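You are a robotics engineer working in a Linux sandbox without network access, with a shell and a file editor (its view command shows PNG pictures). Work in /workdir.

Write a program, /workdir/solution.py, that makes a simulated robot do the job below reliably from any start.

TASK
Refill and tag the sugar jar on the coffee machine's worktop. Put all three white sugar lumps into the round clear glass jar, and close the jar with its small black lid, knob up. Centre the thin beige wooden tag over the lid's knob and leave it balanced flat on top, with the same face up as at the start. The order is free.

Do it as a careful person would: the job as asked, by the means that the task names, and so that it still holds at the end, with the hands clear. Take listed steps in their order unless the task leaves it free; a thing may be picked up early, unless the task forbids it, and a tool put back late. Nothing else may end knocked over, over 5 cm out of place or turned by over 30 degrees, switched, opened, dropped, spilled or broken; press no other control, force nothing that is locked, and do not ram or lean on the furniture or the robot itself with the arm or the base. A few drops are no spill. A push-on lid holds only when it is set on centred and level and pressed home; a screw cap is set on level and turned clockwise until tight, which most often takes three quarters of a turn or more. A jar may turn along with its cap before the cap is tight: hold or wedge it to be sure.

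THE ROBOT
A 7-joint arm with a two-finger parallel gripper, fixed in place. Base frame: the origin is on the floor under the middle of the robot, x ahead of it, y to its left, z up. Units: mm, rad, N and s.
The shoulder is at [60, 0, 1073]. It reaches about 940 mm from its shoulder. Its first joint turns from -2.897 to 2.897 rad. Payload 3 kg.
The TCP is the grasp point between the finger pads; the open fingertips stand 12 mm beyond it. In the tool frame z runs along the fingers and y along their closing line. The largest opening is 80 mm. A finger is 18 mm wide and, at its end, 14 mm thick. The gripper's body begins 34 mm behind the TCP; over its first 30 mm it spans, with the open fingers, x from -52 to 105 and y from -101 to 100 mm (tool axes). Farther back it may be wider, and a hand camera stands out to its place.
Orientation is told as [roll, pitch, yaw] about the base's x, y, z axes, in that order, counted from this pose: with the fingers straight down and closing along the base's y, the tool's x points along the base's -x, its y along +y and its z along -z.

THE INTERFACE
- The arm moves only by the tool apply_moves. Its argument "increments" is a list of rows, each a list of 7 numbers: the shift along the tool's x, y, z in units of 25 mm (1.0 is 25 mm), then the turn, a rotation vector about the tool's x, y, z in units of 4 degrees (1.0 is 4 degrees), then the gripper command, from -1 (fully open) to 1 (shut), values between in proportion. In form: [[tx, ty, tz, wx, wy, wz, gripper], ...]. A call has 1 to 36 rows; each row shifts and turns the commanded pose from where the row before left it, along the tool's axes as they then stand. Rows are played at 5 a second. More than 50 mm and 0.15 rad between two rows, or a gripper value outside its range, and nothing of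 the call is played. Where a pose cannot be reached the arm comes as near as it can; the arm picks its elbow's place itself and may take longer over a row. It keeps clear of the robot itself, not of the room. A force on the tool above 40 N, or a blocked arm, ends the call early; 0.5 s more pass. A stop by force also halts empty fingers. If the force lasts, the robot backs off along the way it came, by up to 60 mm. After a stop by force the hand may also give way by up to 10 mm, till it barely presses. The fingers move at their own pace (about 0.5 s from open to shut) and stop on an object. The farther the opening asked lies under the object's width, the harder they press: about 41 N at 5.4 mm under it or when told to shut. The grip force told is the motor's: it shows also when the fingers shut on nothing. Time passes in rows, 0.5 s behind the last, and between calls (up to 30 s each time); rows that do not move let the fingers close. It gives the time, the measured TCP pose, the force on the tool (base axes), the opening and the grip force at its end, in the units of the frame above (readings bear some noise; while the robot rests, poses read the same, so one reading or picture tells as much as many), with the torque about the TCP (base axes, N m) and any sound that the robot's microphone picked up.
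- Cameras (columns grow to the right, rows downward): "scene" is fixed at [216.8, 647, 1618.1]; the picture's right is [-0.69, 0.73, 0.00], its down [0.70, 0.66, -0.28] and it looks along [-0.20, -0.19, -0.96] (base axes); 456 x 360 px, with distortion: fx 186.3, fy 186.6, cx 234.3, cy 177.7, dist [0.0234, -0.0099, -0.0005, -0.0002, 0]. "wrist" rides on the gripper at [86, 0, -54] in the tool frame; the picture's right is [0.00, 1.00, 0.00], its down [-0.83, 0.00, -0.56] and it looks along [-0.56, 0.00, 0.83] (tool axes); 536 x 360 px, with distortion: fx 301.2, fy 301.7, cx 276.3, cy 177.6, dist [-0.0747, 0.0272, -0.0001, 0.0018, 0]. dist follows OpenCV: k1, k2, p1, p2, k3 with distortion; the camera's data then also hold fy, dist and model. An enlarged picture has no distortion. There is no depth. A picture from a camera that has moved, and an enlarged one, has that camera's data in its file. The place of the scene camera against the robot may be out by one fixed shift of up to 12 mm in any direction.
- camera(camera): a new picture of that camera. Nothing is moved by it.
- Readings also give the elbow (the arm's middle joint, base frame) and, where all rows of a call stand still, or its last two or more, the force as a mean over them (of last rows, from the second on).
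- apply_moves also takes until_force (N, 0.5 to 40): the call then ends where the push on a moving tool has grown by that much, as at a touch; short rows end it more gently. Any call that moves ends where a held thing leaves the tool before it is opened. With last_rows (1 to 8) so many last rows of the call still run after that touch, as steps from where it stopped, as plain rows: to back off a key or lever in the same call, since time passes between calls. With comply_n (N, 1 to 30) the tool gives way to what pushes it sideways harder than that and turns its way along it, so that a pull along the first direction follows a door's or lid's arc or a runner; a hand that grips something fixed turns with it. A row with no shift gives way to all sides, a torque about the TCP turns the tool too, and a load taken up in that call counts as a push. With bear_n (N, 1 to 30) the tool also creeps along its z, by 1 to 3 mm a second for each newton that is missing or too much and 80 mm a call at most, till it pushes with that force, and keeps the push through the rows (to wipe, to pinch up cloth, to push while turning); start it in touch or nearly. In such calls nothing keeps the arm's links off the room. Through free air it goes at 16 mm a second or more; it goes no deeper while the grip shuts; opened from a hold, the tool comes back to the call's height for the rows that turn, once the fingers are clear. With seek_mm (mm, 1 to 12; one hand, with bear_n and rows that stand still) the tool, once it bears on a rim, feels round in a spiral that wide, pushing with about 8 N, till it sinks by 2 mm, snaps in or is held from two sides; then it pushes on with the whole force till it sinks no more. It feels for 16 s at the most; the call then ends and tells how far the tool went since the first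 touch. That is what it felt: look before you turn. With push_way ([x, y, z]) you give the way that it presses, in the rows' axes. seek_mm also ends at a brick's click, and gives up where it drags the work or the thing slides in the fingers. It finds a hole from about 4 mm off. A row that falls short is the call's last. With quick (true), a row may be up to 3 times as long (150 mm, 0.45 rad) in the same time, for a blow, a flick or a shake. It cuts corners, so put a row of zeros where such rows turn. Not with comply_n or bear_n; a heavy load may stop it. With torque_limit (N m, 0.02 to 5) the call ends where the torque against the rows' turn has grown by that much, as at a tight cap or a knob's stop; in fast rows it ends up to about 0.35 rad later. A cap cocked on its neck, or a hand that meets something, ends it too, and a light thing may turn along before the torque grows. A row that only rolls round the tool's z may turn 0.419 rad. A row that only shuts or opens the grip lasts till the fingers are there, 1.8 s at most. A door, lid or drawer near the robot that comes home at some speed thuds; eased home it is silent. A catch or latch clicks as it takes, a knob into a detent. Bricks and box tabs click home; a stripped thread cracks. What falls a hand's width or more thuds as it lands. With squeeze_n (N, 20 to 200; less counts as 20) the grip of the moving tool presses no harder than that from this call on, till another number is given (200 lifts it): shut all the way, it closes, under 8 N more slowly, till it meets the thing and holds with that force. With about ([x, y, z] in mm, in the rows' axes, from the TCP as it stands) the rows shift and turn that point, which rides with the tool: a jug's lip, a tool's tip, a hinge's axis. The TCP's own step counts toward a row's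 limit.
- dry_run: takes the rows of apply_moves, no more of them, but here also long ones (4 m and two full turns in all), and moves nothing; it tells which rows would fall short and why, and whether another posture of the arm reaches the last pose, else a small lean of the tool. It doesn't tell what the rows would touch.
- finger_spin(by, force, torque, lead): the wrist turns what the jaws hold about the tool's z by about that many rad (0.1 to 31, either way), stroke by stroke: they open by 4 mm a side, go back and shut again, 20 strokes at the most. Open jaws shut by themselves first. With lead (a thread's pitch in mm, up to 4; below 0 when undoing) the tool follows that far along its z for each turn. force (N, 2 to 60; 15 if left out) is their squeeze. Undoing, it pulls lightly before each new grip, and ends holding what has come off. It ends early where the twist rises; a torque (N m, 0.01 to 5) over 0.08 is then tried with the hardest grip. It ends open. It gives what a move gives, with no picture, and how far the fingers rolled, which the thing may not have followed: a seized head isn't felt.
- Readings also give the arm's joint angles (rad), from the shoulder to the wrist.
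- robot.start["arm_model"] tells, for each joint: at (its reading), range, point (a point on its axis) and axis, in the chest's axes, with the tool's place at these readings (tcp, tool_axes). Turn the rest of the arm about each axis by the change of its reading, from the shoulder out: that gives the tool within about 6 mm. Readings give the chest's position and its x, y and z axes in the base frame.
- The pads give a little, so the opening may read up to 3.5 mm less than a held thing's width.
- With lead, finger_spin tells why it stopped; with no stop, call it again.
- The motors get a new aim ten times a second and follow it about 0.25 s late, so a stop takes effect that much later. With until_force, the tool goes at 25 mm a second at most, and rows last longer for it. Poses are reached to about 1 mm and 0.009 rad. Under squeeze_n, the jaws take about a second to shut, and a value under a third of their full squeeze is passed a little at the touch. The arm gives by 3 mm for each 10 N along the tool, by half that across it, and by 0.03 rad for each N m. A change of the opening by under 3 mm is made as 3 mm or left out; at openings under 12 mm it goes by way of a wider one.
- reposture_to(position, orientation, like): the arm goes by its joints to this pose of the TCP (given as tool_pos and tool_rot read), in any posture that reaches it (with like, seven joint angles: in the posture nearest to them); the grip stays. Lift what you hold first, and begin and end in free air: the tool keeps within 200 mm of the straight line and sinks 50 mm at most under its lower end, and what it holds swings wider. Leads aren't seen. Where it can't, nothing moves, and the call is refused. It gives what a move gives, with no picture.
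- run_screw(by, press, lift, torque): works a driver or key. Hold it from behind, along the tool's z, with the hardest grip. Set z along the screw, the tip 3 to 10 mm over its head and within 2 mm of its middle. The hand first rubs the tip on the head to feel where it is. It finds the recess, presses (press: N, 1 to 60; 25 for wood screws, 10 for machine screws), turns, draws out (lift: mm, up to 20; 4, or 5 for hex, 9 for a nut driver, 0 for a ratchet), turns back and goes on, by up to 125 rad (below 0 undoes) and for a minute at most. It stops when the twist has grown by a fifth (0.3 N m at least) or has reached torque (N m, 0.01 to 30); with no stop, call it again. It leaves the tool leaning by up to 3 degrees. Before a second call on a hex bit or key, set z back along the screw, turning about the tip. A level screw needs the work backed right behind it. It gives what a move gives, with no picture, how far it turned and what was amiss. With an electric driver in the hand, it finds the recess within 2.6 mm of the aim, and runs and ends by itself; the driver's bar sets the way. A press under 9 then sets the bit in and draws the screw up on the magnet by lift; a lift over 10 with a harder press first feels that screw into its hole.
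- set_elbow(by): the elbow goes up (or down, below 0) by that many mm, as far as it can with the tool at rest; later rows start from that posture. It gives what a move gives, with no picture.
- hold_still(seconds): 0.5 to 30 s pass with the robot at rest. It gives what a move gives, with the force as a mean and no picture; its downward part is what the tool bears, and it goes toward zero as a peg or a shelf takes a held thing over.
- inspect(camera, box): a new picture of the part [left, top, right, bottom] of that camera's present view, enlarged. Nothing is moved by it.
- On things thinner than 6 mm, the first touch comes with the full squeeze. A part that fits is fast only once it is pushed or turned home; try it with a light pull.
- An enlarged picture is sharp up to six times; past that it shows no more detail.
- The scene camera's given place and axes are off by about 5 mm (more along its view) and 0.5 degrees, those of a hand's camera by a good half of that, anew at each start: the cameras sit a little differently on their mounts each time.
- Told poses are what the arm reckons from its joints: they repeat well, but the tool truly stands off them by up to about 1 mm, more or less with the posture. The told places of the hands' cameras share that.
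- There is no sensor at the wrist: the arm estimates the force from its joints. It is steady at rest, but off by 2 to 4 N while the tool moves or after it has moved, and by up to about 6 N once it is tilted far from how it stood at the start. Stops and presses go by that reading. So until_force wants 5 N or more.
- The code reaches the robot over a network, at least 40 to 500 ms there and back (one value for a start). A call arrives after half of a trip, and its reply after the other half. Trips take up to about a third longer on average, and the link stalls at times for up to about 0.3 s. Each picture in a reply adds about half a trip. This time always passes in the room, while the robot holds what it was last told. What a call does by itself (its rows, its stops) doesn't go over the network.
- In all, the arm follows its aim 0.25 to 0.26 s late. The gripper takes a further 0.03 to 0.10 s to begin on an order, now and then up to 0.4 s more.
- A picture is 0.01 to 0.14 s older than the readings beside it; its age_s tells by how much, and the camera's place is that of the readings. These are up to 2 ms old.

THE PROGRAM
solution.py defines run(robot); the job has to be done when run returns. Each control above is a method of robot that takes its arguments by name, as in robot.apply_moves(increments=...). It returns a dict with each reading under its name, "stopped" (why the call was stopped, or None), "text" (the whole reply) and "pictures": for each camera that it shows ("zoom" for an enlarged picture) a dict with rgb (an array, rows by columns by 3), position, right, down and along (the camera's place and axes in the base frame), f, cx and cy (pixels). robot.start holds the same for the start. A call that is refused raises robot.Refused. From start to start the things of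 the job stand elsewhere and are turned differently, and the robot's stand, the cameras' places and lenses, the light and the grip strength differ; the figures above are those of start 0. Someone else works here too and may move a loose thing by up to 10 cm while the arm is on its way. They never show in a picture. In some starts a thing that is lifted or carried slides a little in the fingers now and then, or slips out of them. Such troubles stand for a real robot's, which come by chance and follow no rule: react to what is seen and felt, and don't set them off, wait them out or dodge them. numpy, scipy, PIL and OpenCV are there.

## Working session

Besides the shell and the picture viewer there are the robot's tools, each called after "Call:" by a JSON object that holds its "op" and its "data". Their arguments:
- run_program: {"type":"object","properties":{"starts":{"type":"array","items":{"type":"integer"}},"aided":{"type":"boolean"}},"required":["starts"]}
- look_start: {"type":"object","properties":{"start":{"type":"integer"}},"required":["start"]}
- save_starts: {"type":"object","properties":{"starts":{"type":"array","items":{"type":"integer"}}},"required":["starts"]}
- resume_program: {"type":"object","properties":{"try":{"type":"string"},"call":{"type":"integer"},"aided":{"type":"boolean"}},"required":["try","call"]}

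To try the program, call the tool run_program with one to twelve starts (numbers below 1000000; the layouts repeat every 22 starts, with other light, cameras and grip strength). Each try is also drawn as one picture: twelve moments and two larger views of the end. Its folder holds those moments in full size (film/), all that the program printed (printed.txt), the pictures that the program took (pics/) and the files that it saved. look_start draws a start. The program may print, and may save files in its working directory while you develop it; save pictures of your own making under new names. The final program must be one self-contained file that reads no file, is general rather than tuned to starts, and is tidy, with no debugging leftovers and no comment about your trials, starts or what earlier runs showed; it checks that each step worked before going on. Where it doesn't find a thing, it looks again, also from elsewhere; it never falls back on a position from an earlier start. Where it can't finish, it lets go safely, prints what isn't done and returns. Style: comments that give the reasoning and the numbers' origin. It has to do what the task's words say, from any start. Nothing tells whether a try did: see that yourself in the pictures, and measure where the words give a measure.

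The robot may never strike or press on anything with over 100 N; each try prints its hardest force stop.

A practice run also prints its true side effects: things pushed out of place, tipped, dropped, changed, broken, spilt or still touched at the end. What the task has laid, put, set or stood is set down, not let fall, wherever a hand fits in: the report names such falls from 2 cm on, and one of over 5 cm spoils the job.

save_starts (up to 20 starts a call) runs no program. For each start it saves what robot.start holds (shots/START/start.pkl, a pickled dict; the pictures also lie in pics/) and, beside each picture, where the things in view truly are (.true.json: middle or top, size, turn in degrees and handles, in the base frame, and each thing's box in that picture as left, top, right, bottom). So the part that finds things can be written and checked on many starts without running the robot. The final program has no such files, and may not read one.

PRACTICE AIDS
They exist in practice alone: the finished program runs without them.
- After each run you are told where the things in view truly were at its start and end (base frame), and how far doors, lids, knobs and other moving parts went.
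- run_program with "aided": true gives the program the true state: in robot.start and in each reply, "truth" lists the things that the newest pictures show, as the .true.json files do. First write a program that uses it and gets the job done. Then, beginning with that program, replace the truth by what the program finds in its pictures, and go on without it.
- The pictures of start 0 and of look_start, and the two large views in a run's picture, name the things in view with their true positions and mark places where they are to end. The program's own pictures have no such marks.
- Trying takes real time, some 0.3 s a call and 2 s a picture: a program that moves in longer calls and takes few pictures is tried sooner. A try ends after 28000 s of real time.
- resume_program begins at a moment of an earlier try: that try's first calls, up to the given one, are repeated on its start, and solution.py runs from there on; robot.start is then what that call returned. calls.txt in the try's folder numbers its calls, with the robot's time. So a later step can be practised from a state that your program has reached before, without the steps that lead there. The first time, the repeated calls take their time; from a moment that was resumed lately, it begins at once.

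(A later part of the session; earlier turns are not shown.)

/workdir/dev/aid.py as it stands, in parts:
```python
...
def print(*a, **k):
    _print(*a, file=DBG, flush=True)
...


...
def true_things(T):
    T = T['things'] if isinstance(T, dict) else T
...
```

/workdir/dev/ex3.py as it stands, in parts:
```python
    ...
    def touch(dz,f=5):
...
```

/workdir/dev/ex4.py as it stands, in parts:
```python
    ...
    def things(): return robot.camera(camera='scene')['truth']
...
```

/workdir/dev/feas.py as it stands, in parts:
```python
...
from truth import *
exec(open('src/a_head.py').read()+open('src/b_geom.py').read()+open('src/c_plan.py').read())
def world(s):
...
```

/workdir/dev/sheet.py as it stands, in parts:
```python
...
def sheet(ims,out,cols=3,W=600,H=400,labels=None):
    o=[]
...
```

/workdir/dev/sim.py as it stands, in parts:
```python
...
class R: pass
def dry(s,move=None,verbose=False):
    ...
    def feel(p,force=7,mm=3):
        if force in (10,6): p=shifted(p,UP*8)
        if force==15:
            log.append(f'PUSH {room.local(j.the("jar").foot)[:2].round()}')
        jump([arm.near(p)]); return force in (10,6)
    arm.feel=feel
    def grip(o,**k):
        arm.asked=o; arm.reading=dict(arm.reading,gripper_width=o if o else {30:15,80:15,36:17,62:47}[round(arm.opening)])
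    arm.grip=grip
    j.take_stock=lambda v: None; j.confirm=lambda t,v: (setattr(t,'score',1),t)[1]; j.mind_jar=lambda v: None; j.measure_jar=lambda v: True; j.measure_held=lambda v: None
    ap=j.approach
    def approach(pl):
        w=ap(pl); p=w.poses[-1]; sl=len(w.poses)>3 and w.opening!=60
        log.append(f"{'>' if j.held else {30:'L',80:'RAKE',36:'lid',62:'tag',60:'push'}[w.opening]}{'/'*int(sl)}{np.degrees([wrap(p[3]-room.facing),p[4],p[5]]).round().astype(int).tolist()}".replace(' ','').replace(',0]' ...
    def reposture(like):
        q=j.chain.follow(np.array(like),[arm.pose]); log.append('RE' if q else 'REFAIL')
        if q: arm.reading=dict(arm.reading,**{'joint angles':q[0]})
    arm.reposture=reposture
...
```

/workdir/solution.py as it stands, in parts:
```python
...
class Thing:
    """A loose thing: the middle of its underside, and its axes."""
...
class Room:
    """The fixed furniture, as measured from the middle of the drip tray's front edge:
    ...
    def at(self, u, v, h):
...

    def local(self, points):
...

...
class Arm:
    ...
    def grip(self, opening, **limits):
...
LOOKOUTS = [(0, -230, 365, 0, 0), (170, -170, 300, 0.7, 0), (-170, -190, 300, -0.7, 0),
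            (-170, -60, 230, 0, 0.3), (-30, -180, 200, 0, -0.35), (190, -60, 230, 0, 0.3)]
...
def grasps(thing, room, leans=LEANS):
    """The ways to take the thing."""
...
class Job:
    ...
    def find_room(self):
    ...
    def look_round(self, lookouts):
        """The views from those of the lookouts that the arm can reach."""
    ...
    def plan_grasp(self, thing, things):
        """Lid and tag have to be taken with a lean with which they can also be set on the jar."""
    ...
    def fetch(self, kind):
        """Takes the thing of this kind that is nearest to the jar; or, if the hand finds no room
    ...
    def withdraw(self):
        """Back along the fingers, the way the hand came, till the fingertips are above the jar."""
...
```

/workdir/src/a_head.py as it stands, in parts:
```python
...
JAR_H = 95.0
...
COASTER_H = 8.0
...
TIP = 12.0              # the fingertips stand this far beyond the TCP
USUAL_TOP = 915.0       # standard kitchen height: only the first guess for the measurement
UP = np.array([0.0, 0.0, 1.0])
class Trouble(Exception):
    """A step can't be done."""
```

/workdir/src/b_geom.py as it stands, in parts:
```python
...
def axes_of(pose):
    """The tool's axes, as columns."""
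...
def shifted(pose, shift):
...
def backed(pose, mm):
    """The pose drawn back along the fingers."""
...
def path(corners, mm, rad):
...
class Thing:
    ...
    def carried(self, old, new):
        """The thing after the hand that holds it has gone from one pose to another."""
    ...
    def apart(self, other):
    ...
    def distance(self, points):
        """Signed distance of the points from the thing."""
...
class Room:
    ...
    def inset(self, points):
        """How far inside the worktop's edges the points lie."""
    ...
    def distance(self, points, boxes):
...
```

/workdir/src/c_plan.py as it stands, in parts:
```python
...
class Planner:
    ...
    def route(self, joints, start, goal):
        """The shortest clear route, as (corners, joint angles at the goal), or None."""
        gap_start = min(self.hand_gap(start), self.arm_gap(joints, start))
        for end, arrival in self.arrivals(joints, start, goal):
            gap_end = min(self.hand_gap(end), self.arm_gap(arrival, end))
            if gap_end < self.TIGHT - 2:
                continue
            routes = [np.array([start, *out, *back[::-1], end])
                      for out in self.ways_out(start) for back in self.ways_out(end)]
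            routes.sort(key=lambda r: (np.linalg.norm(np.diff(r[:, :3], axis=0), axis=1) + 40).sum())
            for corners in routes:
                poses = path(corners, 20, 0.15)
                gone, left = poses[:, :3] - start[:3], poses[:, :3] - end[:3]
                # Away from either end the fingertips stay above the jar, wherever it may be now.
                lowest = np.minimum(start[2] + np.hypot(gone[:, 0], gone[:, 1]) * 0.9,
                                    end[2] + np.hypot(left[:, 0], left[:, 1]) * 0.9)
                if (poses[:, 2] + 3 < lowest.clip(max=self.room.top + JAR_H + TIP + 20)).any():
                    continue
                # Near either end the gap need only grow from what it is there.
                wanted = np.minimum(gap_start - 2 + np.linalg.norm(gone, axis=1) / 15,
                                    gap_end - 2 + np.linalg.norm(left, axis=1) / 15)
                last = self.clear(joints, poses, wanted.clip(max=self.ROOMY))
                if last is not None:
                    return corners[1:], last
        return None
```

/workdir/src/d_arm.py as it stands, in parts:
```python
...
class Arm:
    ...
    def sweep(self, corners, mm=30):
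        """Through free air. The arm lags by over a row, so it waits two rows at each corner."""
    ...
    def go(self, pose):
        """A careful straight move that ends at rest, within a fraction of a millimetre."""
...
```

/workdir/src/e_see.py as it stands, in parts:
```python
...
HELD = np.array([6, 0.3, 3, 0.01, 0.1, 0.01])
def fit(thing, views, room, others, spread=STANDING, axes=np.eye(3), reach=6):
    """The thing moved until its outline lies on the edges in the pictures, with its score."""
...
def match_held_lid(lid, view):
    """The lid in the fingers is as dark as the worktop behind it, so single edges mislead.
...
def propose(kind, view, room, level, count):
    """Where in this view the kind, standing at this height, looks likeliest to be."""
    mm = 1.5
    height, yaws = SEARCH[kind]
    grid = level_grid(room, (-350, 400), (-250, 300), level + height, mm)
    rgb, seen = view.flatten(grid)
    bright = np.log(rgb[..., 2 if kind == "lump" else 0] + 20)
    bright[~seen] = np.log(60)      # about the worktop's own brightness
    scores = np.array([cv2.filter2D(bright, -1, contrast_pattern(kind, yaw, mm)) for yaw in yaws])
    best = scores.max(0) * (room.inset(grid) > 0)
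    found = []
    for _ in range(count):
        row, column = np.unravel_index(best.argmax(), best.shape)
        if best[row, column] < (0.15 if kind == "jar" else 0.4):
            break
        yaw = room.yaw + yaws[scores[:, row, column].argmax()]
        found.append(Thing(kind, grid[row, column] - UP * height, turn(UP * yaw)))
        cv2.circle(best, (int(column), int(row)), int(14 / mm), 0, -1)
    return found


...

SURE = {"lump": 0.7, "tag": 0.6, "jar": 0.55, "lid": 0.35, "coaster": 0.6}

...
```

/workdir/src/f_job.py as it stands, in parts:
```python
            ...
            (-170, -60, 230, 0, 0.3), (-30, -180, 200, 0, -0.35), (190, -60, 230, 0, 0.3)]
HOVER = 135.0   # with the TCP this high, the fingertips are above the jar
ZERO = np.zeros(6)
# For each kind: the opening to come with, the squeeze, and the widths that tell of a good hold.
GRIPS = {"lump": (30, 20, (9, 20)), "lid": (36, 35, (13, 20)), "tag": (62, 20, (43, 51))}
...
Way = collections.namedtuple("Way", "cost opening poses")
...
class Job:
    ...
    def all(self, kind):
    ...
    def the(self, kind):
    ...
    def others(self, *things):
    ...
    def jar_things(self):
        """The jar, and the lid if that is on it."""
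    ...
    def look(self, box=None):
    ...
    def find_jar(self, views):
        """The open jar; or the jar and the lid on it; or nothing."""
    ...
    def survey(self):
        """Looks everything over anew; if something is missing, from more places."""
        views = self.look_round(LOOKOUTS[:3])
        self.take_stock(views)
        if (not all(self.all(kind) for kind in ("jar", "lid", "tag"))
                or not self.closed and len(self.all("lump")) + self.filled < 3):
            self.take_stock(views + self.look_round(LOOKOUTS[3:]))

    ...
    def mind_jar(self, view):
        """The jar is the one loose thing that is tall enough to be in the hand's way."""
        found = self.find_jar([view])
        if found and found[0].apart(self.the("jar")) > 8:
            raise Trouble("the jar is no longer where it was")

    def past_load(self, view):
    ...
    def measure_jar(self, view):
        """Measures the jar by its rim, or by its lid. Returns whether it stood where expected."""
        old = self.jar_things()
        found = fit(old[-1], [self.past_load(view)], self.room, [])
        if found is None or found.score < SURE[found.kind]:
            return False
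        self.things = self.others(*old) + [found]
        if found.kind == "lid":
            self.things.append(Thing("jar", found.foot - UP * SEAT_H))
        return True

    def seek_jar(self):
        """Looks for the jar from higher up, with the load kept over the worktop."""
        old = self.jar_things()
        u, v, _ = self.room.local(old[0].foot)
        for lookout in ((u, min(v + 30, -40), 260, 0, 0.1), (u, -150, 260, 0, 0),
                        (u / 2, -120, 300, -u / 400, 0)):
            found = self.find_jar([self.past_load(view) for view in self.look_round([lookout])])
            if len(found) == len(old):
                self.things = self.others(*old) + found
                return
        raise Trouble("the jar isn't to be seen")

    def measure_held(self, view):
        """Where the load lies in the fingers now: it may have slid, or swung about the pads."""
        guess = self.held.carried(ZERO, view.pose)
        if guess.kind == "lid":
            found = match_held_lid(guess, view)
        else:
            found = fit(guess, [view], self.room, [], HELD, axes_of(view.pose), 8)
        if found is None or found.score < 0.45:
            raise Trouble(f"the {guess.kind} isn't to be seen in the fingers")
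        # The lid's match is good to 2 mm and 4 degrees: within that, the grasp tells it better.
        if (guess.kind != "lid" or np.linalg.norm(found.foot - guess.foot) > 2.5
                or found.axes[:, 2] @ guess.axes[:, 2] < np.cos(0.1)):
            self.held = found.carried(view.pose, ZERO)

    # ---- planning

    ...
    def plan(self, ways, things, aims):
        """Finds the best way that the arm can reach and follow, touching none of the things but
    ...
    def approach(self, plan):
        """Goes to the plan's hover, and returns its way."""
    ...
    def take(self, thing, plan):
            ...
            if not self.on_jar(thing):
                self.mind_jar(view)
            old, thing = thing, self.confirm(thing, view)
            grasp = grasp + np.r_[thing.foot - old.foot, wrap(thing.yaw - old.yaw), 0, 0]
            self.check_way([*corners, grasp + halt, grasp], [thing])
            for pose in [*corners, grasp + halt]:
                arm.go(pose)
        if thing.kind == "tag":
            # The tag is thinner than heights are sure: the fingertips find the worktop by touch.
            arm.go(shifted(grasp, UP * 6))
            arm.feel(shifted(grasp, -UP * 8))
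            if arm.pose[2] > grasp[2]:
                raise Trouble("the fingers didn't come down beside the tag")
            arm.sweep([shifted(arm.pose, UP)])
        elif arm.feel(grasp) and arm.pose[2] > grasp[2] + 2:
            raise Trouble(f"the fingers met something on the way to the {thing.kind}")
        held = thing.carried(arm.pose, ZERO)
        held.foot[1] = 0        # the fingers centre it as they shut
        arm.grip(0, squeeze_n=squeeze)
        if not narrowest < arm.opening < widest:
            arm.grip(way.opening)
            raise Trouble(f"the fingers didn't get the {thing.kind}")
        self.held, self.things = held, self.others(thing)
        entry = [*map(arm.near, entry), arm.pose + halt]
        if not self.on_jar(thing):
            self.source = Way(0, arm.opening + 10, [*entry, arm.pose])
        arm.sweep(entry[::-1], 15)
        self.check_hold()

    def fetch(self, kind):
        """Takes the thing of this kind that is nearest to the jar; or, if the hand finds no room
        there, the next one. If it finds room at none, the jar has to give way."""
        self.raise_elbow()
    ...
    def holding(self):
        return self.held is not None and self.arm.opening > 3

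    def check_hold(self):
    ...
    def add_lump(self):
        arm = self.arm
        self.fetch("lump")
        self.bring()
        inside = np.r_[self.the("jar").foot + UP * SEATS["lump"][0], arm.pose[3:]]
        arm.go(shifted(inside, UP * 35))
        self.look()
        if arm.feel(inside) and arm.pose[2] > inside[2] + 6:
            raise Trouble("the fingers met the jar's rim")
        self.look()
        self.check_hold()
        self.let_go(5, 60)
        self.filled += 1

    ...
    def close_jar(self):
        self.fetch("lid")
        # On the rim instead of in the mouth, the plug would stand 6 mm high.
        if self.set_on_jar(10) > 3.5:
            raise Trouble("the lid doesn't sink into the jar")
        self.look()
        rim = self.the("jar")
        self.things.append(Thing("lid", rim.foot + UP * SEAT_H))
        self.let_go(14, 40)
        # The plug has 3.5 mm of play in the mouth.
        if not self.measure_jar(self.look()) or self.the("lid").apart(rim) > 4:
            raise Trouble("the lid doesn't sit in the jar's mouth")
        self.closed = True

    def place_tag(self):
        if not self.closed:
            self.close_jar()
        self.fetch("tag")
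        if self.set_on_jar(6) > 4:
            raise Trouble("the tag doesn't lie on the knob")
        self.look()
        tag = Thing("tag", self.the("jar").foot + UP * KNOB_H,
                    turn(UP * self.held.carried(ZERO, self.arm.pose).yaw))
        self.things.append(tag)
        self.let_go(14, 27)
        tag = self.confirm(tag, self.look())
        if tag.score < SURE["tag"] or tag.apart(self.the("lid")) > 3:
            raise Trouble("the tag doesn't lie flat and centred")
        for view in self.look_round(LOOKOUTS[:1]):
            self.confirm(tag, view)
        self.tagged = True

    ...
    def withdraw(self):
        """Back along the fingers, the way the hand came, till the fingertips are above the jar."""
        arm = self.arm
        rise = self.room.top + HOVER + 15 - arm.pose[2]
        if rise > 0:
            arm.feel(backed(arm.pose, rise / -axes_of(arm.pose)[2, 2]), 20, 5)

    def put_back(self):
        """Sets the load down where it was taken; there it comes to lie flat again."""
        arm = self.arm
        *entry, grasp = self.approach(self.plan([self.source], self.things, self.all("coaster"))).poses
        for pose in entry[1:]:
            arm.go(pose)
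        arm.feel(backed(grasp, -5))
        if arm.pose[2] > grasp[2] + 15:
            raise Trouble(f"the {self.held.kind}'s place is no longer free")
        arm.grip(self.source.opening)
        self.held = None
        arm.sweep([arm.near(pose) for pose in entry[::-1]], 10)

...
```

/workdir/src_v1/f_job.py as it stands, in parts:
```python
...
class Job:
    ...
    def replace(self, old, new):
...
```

View /tmp/a.png

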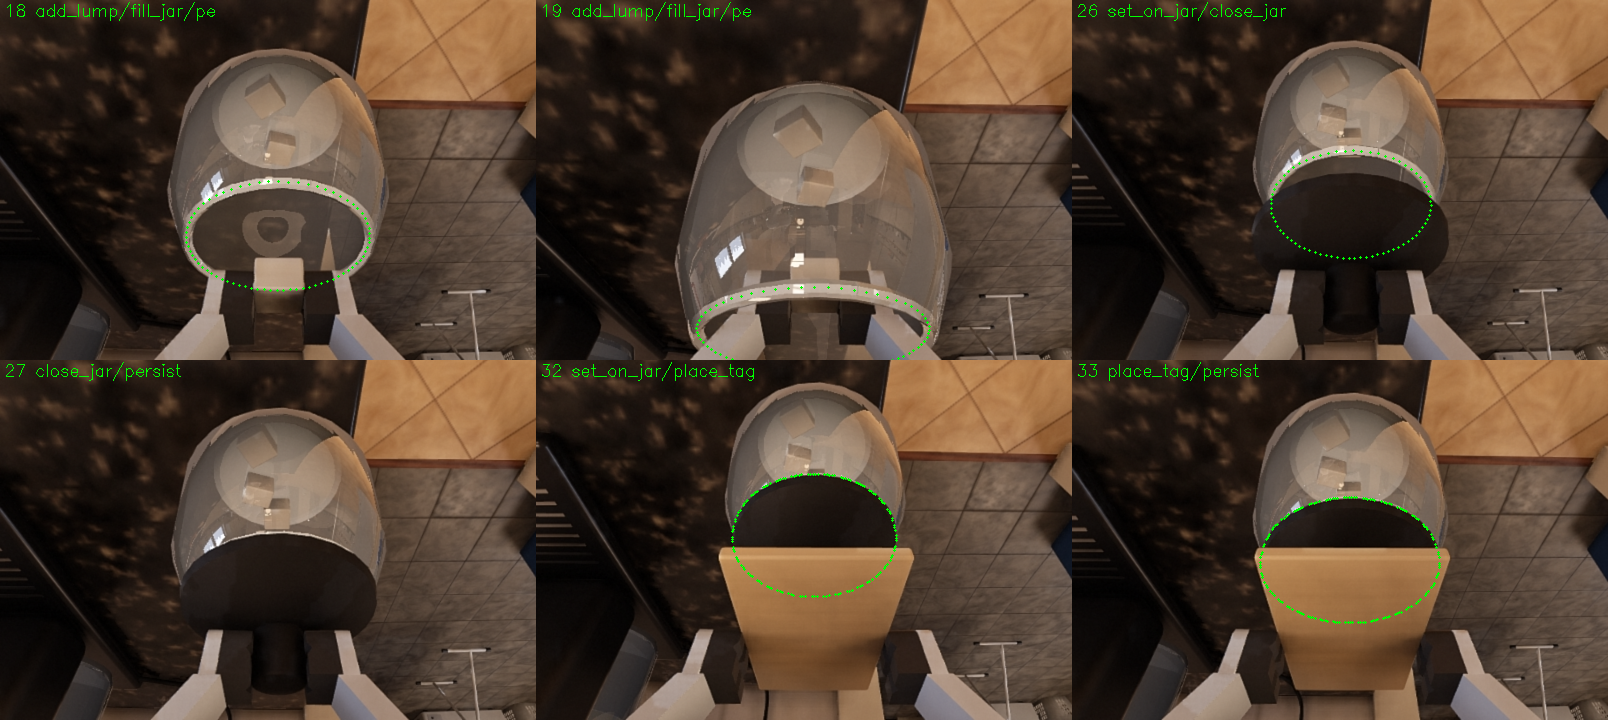

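```bash
cd /workdir && cat > /tmp/ed.py <<'E'
import re
def sub(path, old, new):
    s = open(path).read(); assert s.count(old) == 1, (path, s.count(old), old[:60]); open(path, 'w').write(s.replace(old, new))
E
cat > /tmp/e1.py <<'E'
exec(open('/tmp/ed.py').read())
J='src/f_job.py'; S='src/e_see.py'; P='src/c_plan.py'; A='src/a_head.py'
sub(S,'"jar": 0.55, "lid": 0.35,','"jar": 0.55, "lid": 0.55,')
sub(S,'best = scores.max(0) * (room.inset(grid) > 0)','best = scores.max(0) * (room.inset(grid) > 8)')
sub(J,'''        if (not all(self.all(kind) for kind in ("jar", "lid", "tag"))
                or not self.closed and len(self.all("lump")) + self.filled < 3):''','''        if (not all(self.all(kind) for kind in ("jar", "lid", "tag"))
                or len(self.all("lump")) != max(3 - self.filled, 0)):''')
sub(J,'"""Looks everything over anew; if something is missing, from more places."""','"""Looks everything over anew; if the count is wrong, from more places."""')
sub(J,'''        found = self.find_jar([view])
        if found and found[0].apart(self.the("jar")) > 8:
            raise Trouble("the jar is no longer where it was")
''','''        old, found = self.jar_things(), self.find_jar([self.past_load(view)])
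        if len(found) == len(old) and 8 < found[0].apart(old[0]) < 130:
            self.things = self.others(*old) + found
            raise Trouble("the jar is no longer where it was")
''')
sub(J,'if found is None or found.score < SURE[found.kind]:\n            return False','if found is None or found.score < 0.8 * SURE[found.kind]:\n            return False')
sub(J,'''        if guess.kind == "lid":
            found = match_held_lid(guess, view)
        else:
            found = fit(guess, [view], self.room, [], HELD, axes_of(view.pose), 8)
        if found is None or found.score < 0.45:
            raise Trouble(f"the {guess.kind} isn't to be seen in the fingers")
        # The lid's match is good to 2 mm and 4 degrees: within that, the grasp tells it better.
        if (guess.kind != "lid" or np.linalg.norm(found.foot - guess.foot) > 2.5
                or found.axes[:, 2] @ guess.axes[:, 2] < np.cos(0.1)):
            self.held = found.carried(view.pose, ZERO)
''','''        if guess.kind == "lid":
            found = match_held_lid(guess, view)
            # The match is good to 2 mm and 4 degrees: within that, the grasp tells it better.
            if (np.linalg.norm(found.foot - guess.foot) < 2.5
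                    and found.axes[:, 2] @ guess.axes[:, 2] > np.cos(0.1)):
                return
        else:
            found = fit(guess, [view], self.room, [], HELD, axes_of(view.pose), 8)
            if found is None or found.score < 0.45:
                raise Trouble(f"the {guess.kind} isn't to be seen in the fingers")
        self.held = found.carried(view.pose, ZERO)
''')
sub(J,'''                raise Trouble("the fingers didn't come down beside the tag")
            arm.sweep([shifted(arm.pose, UP)])
''','''                raise Trouble("the fingers didn't come down beside the tag")
''')
sub(J,"# The tag is thinner than heights are sure: the fingertips find the worktop by touch.","# The pads need all 4 mm of the tag's edge, so they find the worktop by touch.")
sub(J,'''        return self.held is not None and self.arm.opening > 3
''','''        return self.held is not None and self.arm.opening > GRIPS[self.held.kind][2][0]
''')
sub(J,'''        arm.go(shifted(inside, UP * 35))
        self.look()
        if arm.feel(inside) and arm.pose[2] > inside[2] + 6:
            raise Trouble("the fingers met the jar's rim")
        self.look()
        self.check_hold()
''','''        arm.go(shifted(inside, UP * 35))
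        self.check_jar(self.look())
        inside[:2] = self.the("jar").foot[:2]
        if arm.feel(inside) and arm.pose[2] > inside[2] + 6:
            raise Trouble("the fingers met the jar's rim")
        self.check_hold()
''')
sub(J,'''    def seek_jar(self):''','''    def check_jar(self, view):
        if not self.measure_jar(view):
            raise Trouble("the jar is no longer where it was")

    def seek_jar(self):''')
sub(J,'''            self.check_hold()
            self.measure_held(view)
            load =''','''            self.check_hold()
            self.measure_held(view)
            if self.held.kind == "tag":     # the lid would hide the rim from here
                self.check_jar(view)
            load =''')
sub(J,'''            raise Trouble("the lid doesn't sink into the jar")
        self.look()
''','''            raise Trouble("the lid doesn't sink into the jar")
''')
sub(J,'''            raise Trouble("the tag doesn't lie on the knob")
        self.look()
''','''            raise Trouble("the tag doesn't lie on the knob")
        self.check_jar(self.look())
''')
sub(J,'''        """Sets the load down where it was taken; there it comes to lie flat again."""
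        arm = self.arm
        *entry, grasp = self.approach(self.plan([self.source], self.things, self.all("coaster"))).poses
        for pose in entry[1:]:
            arm.go(pose)
        arm.feel(backed(grasp, -5))
        if arm.pose[2] > grasp[2] + 15:
''','''        """Sets the load down where it was taken, or nearby; there it comes to lie flat again."""
        arm, ways = self.arm, []
        for u, v in itertools.product((0, -60, 60, -120, 120), repeat=2):
            poses = [shifted(pose, self.room.axes @ [u, v, 0]) for pose in self.source.poses]
            place = self.held.carried(ZERO, poses[-1]).foot
            if (u, v) == (0, 0) or (self.room.inset(place) > 60 and all(
                    thing.distance(place) > 55 for thing in self.things)):
                ways.append(Way(np.hypot(u, v), self.source.opening, poses))
        *entry, grasp = self.approach(self.plan(ways, self.things, self.all("coaster"))).poses
        self.mind_jar(self.look())
        for pose in entry[1:]:
            arm.go(pose)
        arm.feel(backed(grasp, -COASTER_H - 5))
        if arm.pose[2] > grasp[2] + 15:
''')
sub(J,'HOVER = 135.0   # with the TCP this high, the fingertips are above the jar\n','')
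sub(A,'USUAL_TOP =','HOVER = 148.0           # with the TCP this high, the fingertips are above even the closed jar\nUSUAL_TOP =')
sub(P,'lowest.clip(max=self.room.top + JAR_H + TIP + 20)','lowest.clip(max=self.room.top + HOVER)')
sub(J,'rise = self.room.top + HOVER + 15 - arm.pose[2]','rise = self.room.top + HOVER + 2 - arm.pose[2]')
E
python3 /tmp/e1.py && sed -i 's/j.measure_jar=lambda v: True;/j.measure_jar=lambda v: True; j.check_jar=lambda v: None;/' dev/sim.py && (timeout 560 python3 dev/sim.py 0 1 2 3 4 5 7 8 9 10 11 > /tmp/s1.txt & timeout 560 python3 dev/sim.py 12 13 14 15 16 17 18 19 20 21 > /tmp/s2.txt; wait; cat /tmp/s1.txt /tmp/s2.txt)
```

```text
0 6 L[-17,0] >[0,0] L[20,-6] >[0,0] L[-3,0] >[0,0] lid[0,0] >[0,0] tag[30,0] >[0,0] end h 365 3s
1 6 L/[-122,-17] >[0,0] RE L/[-161,0] >[0,0] RE L[15,0] >[0,0] lid[0,0] >[0,0] tag[41,0] >[0,0] end h 365 6s
2 6 RE L[-9,-6] >[0,0] L[45,0] >[0,0] L/[-110,29] >[0,0] lid[0,0] >[0,0] tag[-82,0] >[0,0] end h 365 4s
3 6 L[-1,0] >[0,0] L[-18,0] >[0,0] L[29,0] >[0,0] lid[0,0] >[0,0] tag[-45,0] >[0,0] end h 365 3s
4 5 L[-85,-6] >[0,0] L[-19,0] >[0,0] L[33,-11] >[0,0] lid[0,0] >[0,0] tag[-73,0] >[0,0] end h 365 3s
5 5 L/[153,11] >[0,0] L[-36,0] >[0,0] L[-37,0] >[0,0] lid[0,0] >[0,0] tag[89,0] >[0,0] end h 365 3s
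7 5 L[62,-23] >[0,0] L/[-41,0] >[0,0] L[41,-6] >[0,0] lid[0,0] >[0,0] tag[71,0] >[0,0] end h 365 2s
8 6 L[-46,0] >[-45,-9] L[-8,0] >[-45,-9] L/[-23,-23] >[-45,-9] lid[0,0] >[-68,0] tag[-15,0] >[-68,0] end h 365 6s
9 5 L[24,0] >[0,-9] L[-29,0] >[0,-9] L[48,-6] >[0,-9] lid[0,-9] >[0,-9] tag[58,-9] >[0,-9] end h 365 5s
10 5 L[106,11] >[0,0] L[-143,11] >[0,0] L[23,0] >[0,0] lid[0,0] >[0,0] tag[80,0] >[0,0] end h 365 2s
11 6 L[-12,-6] >[0,0] L/[89,23] >[0,0] L[-32,0] >[0,0] lid[0,0] >[0,0] tag[43,0] >[0,0] end h 365 2s
12 6 L/[-166,0] >[0,0] L[-58,-11] >[0,0] L[8,0] >[0,0] lid[0,0] >[0,0] tag/[-39,0] >[0,0] end h 365 3s
13 6 L[-12,-11] >[0,0] L[4,0] >[0,0] L[77,-23] >[0,0] lid[0,0] >[0,0] tag[72,0] >[0,0] end h 365 4s
14 6 L[54,-23] >[0,0] L[38,0] >[0,0] L[6,0] >[0,0] lid[0,0] >[0,0] tag[-61,0] >[0,0] end h 365 3s
15 5 L[15,-23] >[-45,0] L/[-40,0] >[-45,0] L[-28,0] >[-45,0] lid[0,0] >[-45,0] tag[-4,0] >[-45,0] end h 365 4s
16 6 L[-41,0] >[0,0] L[-90,0] >[0,0] L[-33,0] >[0,0] lid[0,0] >[0,0] tag[-10,0] >[0,0] end h 365 3s
17 6 L[-69,0] >[0,0] L[-2,0] >[0,0] L[-16,0] >[0,0] lid[0,0] >[0,0] tag/[-9,0] >[0,0] end h 365 2s
18 6 L[81,0] >[0,0] L[74,0] >[0,0] L[-31,0] >[0,0] lid[0,0] >[0,0] tag/[-93,0] >[0,0] end h 365 2s
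19 6 L[12,0] >[0,0] L[-4,0] >[0,0] L[-1,0] >[0,0] lid[0,0] >[0,0] tag/[-52,0] >[0,0] end h 365 3s
20 6 RE L[107,11] >[0,0] L[-44,0] >[0,0] L[3,0] >[0,0] lid[0,0] >[0,0] tag[-62,0] >[0,0] end h 365 2s
21 6 RE L[-34,0] >[-22,0] L[-115,40] >[-22,0] L[4,0] >[-22,0] lid[0,0] >[-22,0] tag/[-19,0] >[-22,0] end h 365 7s
```

```bash
cd /workdir && cat > dev/mode_lid.py <<'E'
def truth_lid(job):
    for k, p, yaw, tilt in true_things(job.robot.truth):
        if k == 'lid': return Thing('lid', p), tilt
    return None, None
def work(self):
    rng = np.random.default_rng(int(self.arm.pose[0] * 10) % 1000)
    self.find_room(); arm, room = self.arm, self.room
    _confirm = self.confirm
    for n, drop in enumerate((0, 60, 110)):
        self.fetch('lid')
        for _ in range(300):
            place = room.at(rng.uniform(-240, 290), rng.uniform(-130, 40), 0)
            if min(t.distance(place) for t in self.things) < 60 or room.distance(place, [Room.TRAY]) < 70: continue
            plan = self.plan(grasps(Thing('lid', place), room, [0]), self.things, [])
            if plan: break
        *entry, grasp = self.approach(plan).poses
        if drop: arm.go(shifted(grasp, UP * drop))
        else:
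            for p in entry[1:]: arm.go(p)
            arm.feel(backed(grasp, -5))
        arm.grip(36); self.held = None
        self.withdraw(); self.look(); lid, tilt = truth_lid(self)
        print('DROP', drop, room.local(place), lid and room.local(lid.foot), tilt)
        self.look_round(LOOKOUTS)
        if lid is None or tilt > 5: return
        self.things.append(lid)
        self.confirm = lambda t, v: t
        self.mind_jar = lambda v: None
    self.approach(self.plan_grasp(lid, self.things)); self.look()
Job.work = work
E
cat src/*.py dev/aid.py dev/mode_lid.py > solution.py && python3 -m py_compile solution.py
```

```text
(no output)
```

Call:
{"op": "run_program", "data": {"starts": [2,8,13,19], "aided": true}}

```text
start 2: the program ran to its end; ended at 273 s after 158 calls; force stops 0; side effects: none; picture: runs/011_start2/film.png
truly, at the start (base frame, mm): sugar lump middle [597.0, 5.0, 921.0], turned -9.0 degrees; sugar lump jar middle [575.0, 201.0, 962.0], turned 4.0 degrees; sugar lump middle [548.0, -21.0, 921.0], turned 45.0 degrees; sugar lump middle [763.0, -150.0, 921.0], turned 70.0 degrees; sugar jar lid middle [650.0, -260.0, 941.0], turned -90.0 degrees; wooden jar tag middle [500.0, -149.0, 917.0], turned -82.0 degrees; brew button middle [661.0, 20.0, 1114.0], slid to -0.0 (shut 0.0, open 3.0); brewer pod lid middle [722.0, 0.0, 1190.0], turned to -0.0 degrees (shut 0.0, open 85.0)
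truly, at the end (base frame, mm): sugar lump middle [597.0, 5.0, 921.0], turned -9.0 degrees; sugar lump jar middle [575.0, 201.0, 962.0], turned 4.0 degrees; sugar lump middle [548.0, -21.0, 921.0], turned 45.0 degrees; sugar lump middle [763.0, -150.0, 921.0], turned 70.0 degrees; sugar jar lid middle [587.0, -138.0, 933.0], turned -101.0 degrees; wooden jar tag middle [500.0, -149.0, 917.0], turned -82.0 degrees; cork coaster middle [650.0, -260.0, 919.0], turned -90.0 degrees; brewer pod lid middle [722.0, 0.0, 1190.0], turned to -0.0 degrees (shut 0.0, open 85.0); pod coffee brewer middle [810.0, 0.0, 1043.0], turned -90.0 degrees; brewer water tank middle [908.0, 0.0, 1033.0], turned -90.0 degrees; water pitcher middle [937.0, -273.0, 1100.0], turned -70.0 degrees
truly, parts that move: brew button slides from 0 (shut) to 3 (open) mm: -0 at the start, -0 to -0 on the way, -0 at the end; brewer pod lid turns from 0 (shut) to 85 (open) degrees: -0 at the start, -0 to -0 on the way, -0 at the end; brewer cup size dial turns from 0 (shut) to 90 (open) degrees: 0 at the start, 0 to 0 on the way, 0 at the end; range back left knob turns from 0 (shut) to 270 (open) degrees: 0 at the start, 0 to 0 on the way, 0 at the end
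Not done: only 0 of the lumps are known to be in the jar.
Not done: the jar isn't closed.
Not done: the tag isn't on the knob.

start 8: the program ran to its end; ended at 292 s after 153 calls; force stops 0; side effects: none; picture: runs/011_start8/film.png
truly, at the start (base frame, mm): sugar lump middle [148.0, 519.0, 921.0], turned 179.0 degrees; sugar lump jar middle [231.0, 663.0, 962.0], turned 30.0 degrees; sugar lump middle [113.0, 501.0, 921.0], turned 37.0 degrees; sugar lump middle [524.0, 471.0, 921.0], turned 112.0 degrees; sugar jar lid middle [502.0, 347.0, 941.0], turned -45.0 degrees; wooden jar tag middle [351.0, 381.0, 917.0], turned -150.0 degrees
truly, at the end (base frame, mm): sugar lump middle [148.0, 519.0, 921.0], turned 179.0 degrees; sugar lump jar middle [231.0, 663.0, 962.0], turned 30.0 degrees; sugar lump middle [113.0, 501.0, 921.0], turned 37.0 degrees; sugar lump middle [524.0, 471.0, 921.0], turned 112.0 degrees; sugar jar lid middle [216.0, 492.0, 933.0], turned -48.0 degrees; wooden jar tag middle [351.0, 381.0, 917.0], turned -150.0 degrees; brewer pod lid middle [369.0, 581.0, 1190.0], turned to -0.0 degrees (shut 0.0, open 85.0); pod coffee brewer middle [431.0, 644.0, 1043.0], turned -45.0 degrees; brewer cup size dial middle [444.0, 546.0, 1119.0], turned to 0.0 degrees (shut 0.0, open 90.0); cork coaster middle [502.0, 347.0, 919.0], turned -45.0 degrees; brewer water tank middle [500.0, 713.0, 1033.0], turned -45.0 degrees
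truly, parts that move: brewer pod lid turns from 0 (shut) to 85 (open) degrees: -0 at the start, -0 to -0 on the way, -0 at the end; brewer cup size dial turns from 0 (shut) to 90 (open) degrees: 0 at the start, 0 to 0 on the way, 0 at the end; brew button slides from 0 (shut) to 3 (open) mm: -0 at the start, -0 to -0 on the way, -0 at the end; range front left knob turns from 0 (shut) to 270 (open) degrees: 0 at the start, 0 to 0 on the way, 0 at the end; range back left knob turns from 0 (shut) to 270 (open) degrees: 0 at the start, 0 to 0 on the way, 0 at the end
Not done: only 0 of the lumps are known to be in the jar.
Not done: the jar isn't closed.
Not done: the tag isn't on the knob.

start 13: the program ran to its end; ended at 181 s after 83 calls; force stops 0; side effects: none; picture: runs/011_start13/film.png
truly, at the start (base frame, mm): sugar lump middle [356.0, 769.0, 921.0], turned 123.0 degrees; sugar lump jar middle [260.0, 618.0, 962.0], turned 110.0 degrees; sugar lump middle [424.0, 462.0, 921.0], turned -131.0 degrees; sugar lump middle [608.0, 512.0, 921.0], turned -148.0 degrees; sugar jar lid middle [608.0, 382.0, 941.0], turned -45.0 degrees; wooden jar tag middle [427.0, 345.0, 917.0], turned 117.0 degrees; brew button middle [418.0, 588.0, 1114.0], slid to -0.0 (shut 0.0, open 3.0); brewer pod lid middle [475.0, 616.0, 1190.0], turned to -0.0 degrees (shut 0.0, open 85.0)
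truly, at the end (base frame, mm): sugar lump middle [356.0, 769.0, 921.0], turned 123.0 degrees; sugar lump jar middle [260.0, 618.0, 962.0], turned 110.0 degrees; sugar jar lid middle [344.0, 684.0, 933.0], turned 163.0 degrees; wooden jar tag middle [427.0, 345.0, 917.0], turned 117.0 degrees; pod coffee brewer middle [537.0, 679.0, 1043.0], turned -45.0 degrees; brewer water tank middle [607.0, 748.0, 1033.0], turned -45.0 degrees; brewer pod lid middle [475.0, 616.0, 1190.0], turned to -0.0 degrees (shut 0.0, open 85.0); brewer cup size dial middle [550.0, 581.0, 1119.0], turned to 0.0 degrees (shut 0.0, open 90.0)
truly, parts that move: brew button slides from 0 (shut) to 3 (open) mm: -0 at the start, -0 to -0 on the way, -0 at the end; brewer pod lid turns from 0 (shut) to 85 (open) degrees: -0 at the start, -0 to -0 on the way, -0 at the end; brewer cup size dial turns from 0 (shut) to 90 (open) degrees: 0 at the start, 0 to 0 on the way, 0 at the end
Stopped: the fingers didn't get the lid.
Not done: only 0 of the lumps are known to be in the jar.
Not done: the jar isn't closed.
Not done: the tag isn't on the knob.

start 19: the program ran to its end; ended at 202 s after 120 calls; force stops 0; side effects: none; picture: runs/011_start19/film.png
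truly, at the start (base frame, mm): sugar lump middle [389.0, 422.0, 921.0], turned -136.0 degrees; sugar lump jar middle [321.0, 708.0, 962.0], turned -93.0 degrees; sugar lump middle [396.0, 497.0, 921.0], turned -33.0 degrees; sugar lump middle [298.0, 482.0, 921.0], turned -49.0 degrees; sugar jar lid middle [643.0, 347.0, 941.0], turned -45.0 degrees; wooden jar tag middle [485.0, 389.0, 917.0], turned -7.0 degrees
truly, at the end (base frame, mm): sugar lump jar middle [321.0, 708.0, 962.0], turned -93.0 degrees; sugar jar lid middle [235.0, 616.0, 933.0], turned -47.0 degrees; wooden jar tag middle [485.0, 389.0, 917.0], turned -7.0 degrees; pod coffee brewer middle [573.0, 644.0, 1043.0], turned -45.0 degrees; brewer pod lid middle [510.0, 581.0, 1190.0], turned to -0.0 degrees (shut 0.0, open 85.0); brewer cup size dial middle [585.0, 546.0, 1119.0], turned to 0.0 degrees (shut 0.0, open 90.0); brewer water tank middle [642.0, 713.0, 1033.0], turned -45.0 degrees
truly, parts that move: brewer pod lid turns from 0 (shut) to 85 (open) degrees: -0 at the start, -0 to -0 on the way, -0 at the end; brewer cup size dial turns from 0 (shut) to 90 (open) degrees: 0 at the start, 0 to 0 on the way, 0 at the end; brew button slides from 0 (shut) to 3 (open) mm: -0 at the start, -0 to -0 on the way, -0 at the end; range front left knob turns from 0 (shut) to 270 (open) degrees: 0 at the start, 0 to 0 on the way, 0 at the end; range back left knob turns from 0 (shut) to 270 (open) degrees: 0 at the start, 0 to 0 on the way, 0 at the end
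Stopped: the arm stopped in row 5: the held thing left the tool; the commanded pose is now
Not done: only 0 of the lumps are known to be in the jar.
Not done: the jar isn't closed.
Not done: the tag isn't on the knob.
```

```bash
cd /workdir && for s in 2 8 13 19; do echo == $s; grep -E "DROP|TRUTH|stop|take:|approach|Stopped" runs/011_start$s/dbg.txt | cut -c1-150; done; python3 - <<'E'
import pickle,sys; sys.path.insert(0,'dev')
from sheet import sheet
ims=[];lab=[]
for s,idx in ((2,(8,9,11,14)),(8,(8,9,11,14)),(13,(8,9,11,-1))):
    L=pickle.load(open(f'runs/011_start{s}/log.pkl','rb'))
    for i in idx: ims.append(L[i]['pic']['rgb'][...,::-1]); lab.append(f'{s}:{i}')
sheet(ims,'/tmp/a.png',cols=4,W=480,H=322,labels=lab)
E
```

```text
== 2
[24|6|52s] approach: [259.6  -0.9  40. ] [0. 0. 0.] open 36 q3 -0.41
[39|8|74s] take: lid w 17.1
[41|8|84s] approach: [-235.5   33.6   32. ] [60.  0.  0.] open 36 q3 -0.02
  [46] stop: stopped in row 12: the force on the tool changed by as much as was ask [682.7, 235.8, 947.4] w 16.8 []
  TRUTH new place: lid [-235.8   33.9   -0.4] tilt 0 (look 9)
DROP 0 [-235.5   33.6    0. ] [-235.8   33.9   -0.4] 0
[70|15|139s] approach: [-235.8   33.9   31.6] [60.  0.  0.] open 36 q3 0.07
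[85|17|161s] take: lid w 16.8
[86|17|167s] approach: [ -84.  -106.8   32. ] [30.  0.  0.] open 36 q3 -0.00
  TRUTH new place: lid [ -80.2 -113.4   -0.4] tilt 0 (look 18)
DROP 60 [ -84.  -106.8    0. ] [ -80.2 -113.4   -0.4] 0
[114|24|210s] approach: [ -80.2 -113.4   31.6] [30.  0.  0.] open 36 q3 0.04
[127|26|230s] take: lid w 16.8
[128|26|234s] approach: [139.4 -58.8  32. ] [0. 0. 0.] open 36 q3 -0.16
  [133] stop: None [591.1, -139.5, 1056.9] w 36.0 ['heard: thud']
  TRUTH new place: lid [137.9 -62.9  -0.4] tilt 0 (look 27)
DROP 110 [139.4 -58.8   0. ] [137.9 -62.9  -0.4] 0
[156|33|272s] approach: [137.9 -62.9  31.6] [0. 0. 0.] open 36 q3 -0.10
== 8
[20|5|51s] approach: [259.7  -0.6  40. ] [0. 0. 0.] open 36 q3 -0.41
[35|7|78s] take: lid w 17.1
[36|7|80s] approach: [ 275.7 -115.9   32. ] [0. 0. 0.] open 36 q3 -0.47
  [41] stop: stopped in row 12: the force on the tool changed by as much as was ask [432.0, 252.7, 948.0] w 17.1 []
  TRUTH new place: lid [ 275.7 -115.9   -0. ] tilt 0 (look 8)
DROP 0 [ 275.7 -115.9    0. ] [ 275.7 -115.9   -0. ] 0
[65|14|137s] approach: [ 275.7 -115.9   32. ] [0. 0. 0.] open 36 q3 -0.33
[80|16|163s] take: lid w 17.1
[81|16|166s] approach: [ 39.1 -75.7  32. ] [0. 0. 0.] open 36 q3 -0.02
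  TRUTH new place: lid [ 40.2 -81.   -0. ] tilt 0 (look 17)
DROP 60 [ 39.1 -75.7   0. ] [ 40.2 -81.   -0. ] 0
[107|23|214s] approach: [ 40.2 -81.   32. ] [0. 0. 0.] open 36 q3 0.01
[122|25|240s] take: lid w 17.1
[123|25|242s] approach: [ -46.9 -100.    32. ] [0. 0. 0.] open 36 q3 0.15
  [128] stop: None [215.5, 492.0, 1056.8] w 36.1 ['heard: thud']
  TRUTH new place: lid [-46.1 -99.4  -0. ] tilt 0 (look 26)
DROP 110 [ -46.9 -100.     0. ] [-46.1 -99.4  -0. ] 0
[151|32|289s] approach: [-46.1 -99.4  32. ] [0. 0. 0.] open 36 q3 0.13
== 13
[20|5|48s] approach: [260.   -0.1  40. ] [0. 0. 0.] open 36 q3 -0.43
[35|7|73s] take: lid w 17.0
[37|7|87s] approach: [-208.7   30.4   32. ] [-150.    0.    0.] open 36 q3 0.00
  [42] stop: stopped in row 12: the force on the tool changed by as much as was ask [298.5, 735.6, 948.0] w 17.0 []
  TRUTH new place: lid [-209.    29.6   -0.8] tilt 0 (look 8)
DROP 0 [-208.7   30.4    0. ] [-209.    29.6   -0.8] 0
[68|14|158s] approach: [-209.    29.6   31.2] [-150.    0.    0.] open 36 q3 -0.05
  TRUTH new place: lid [-140.4   26.2   -0.8] tilt 0 (look 16)
Stopped: the fingers didn't get the lid.
== 19
[20|5|46s] approach: [260.1   0.3  40. ] [0. 0. 0.] open 36 q3 0.03
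[35|7|67s] take: lid w 17.0
[36|7|69s] approach: [ 210.  -122.7   32. ] [0. 0. 0.] open 36 q3 0.07
  [41] stop: stopped in row 12: the force on the tool changed by as much as was ask [520.7, 295.4, 947.1] w 17.0 []
  TRUTH new place: lid [ 210.2 -121.4   -0.3] tilt 0 (look 8)
DROP 0 [ 210.  -122.7    0. ] [ 210.2 -121.4   -0.3] 0
[65|14|116s] approach: [ 210.2 -121.4   31.7] [0. 0. 0.] open 36 q3 0.21
[76|16|134s] take: lid w 17.0
[77|16|138s] approach: [-232.3  -97.8   32. ] [0. 0. 0.] open 36 q3 0.55
  TRUTH new place: lid [-233.3  -97.6   -0.3] tilt 0 (look 17)
DROP 60 [-232.3  -97.8    0. ] [-233.3  -97.6   -0.3] 0
[105|23|182s] approach: [-233.3  -97.6   31.7] [0. 0. 0.] open 36 q3 0.58
  [120] stop: stopped in row 5: the held thing left the tool; the commanded pose is  [225.3, 626.9, 988.8] w 0.0 []
Stopped: the arm stopped in row 5: the held thing left the tool; the commanded pose is now the measured one.
```

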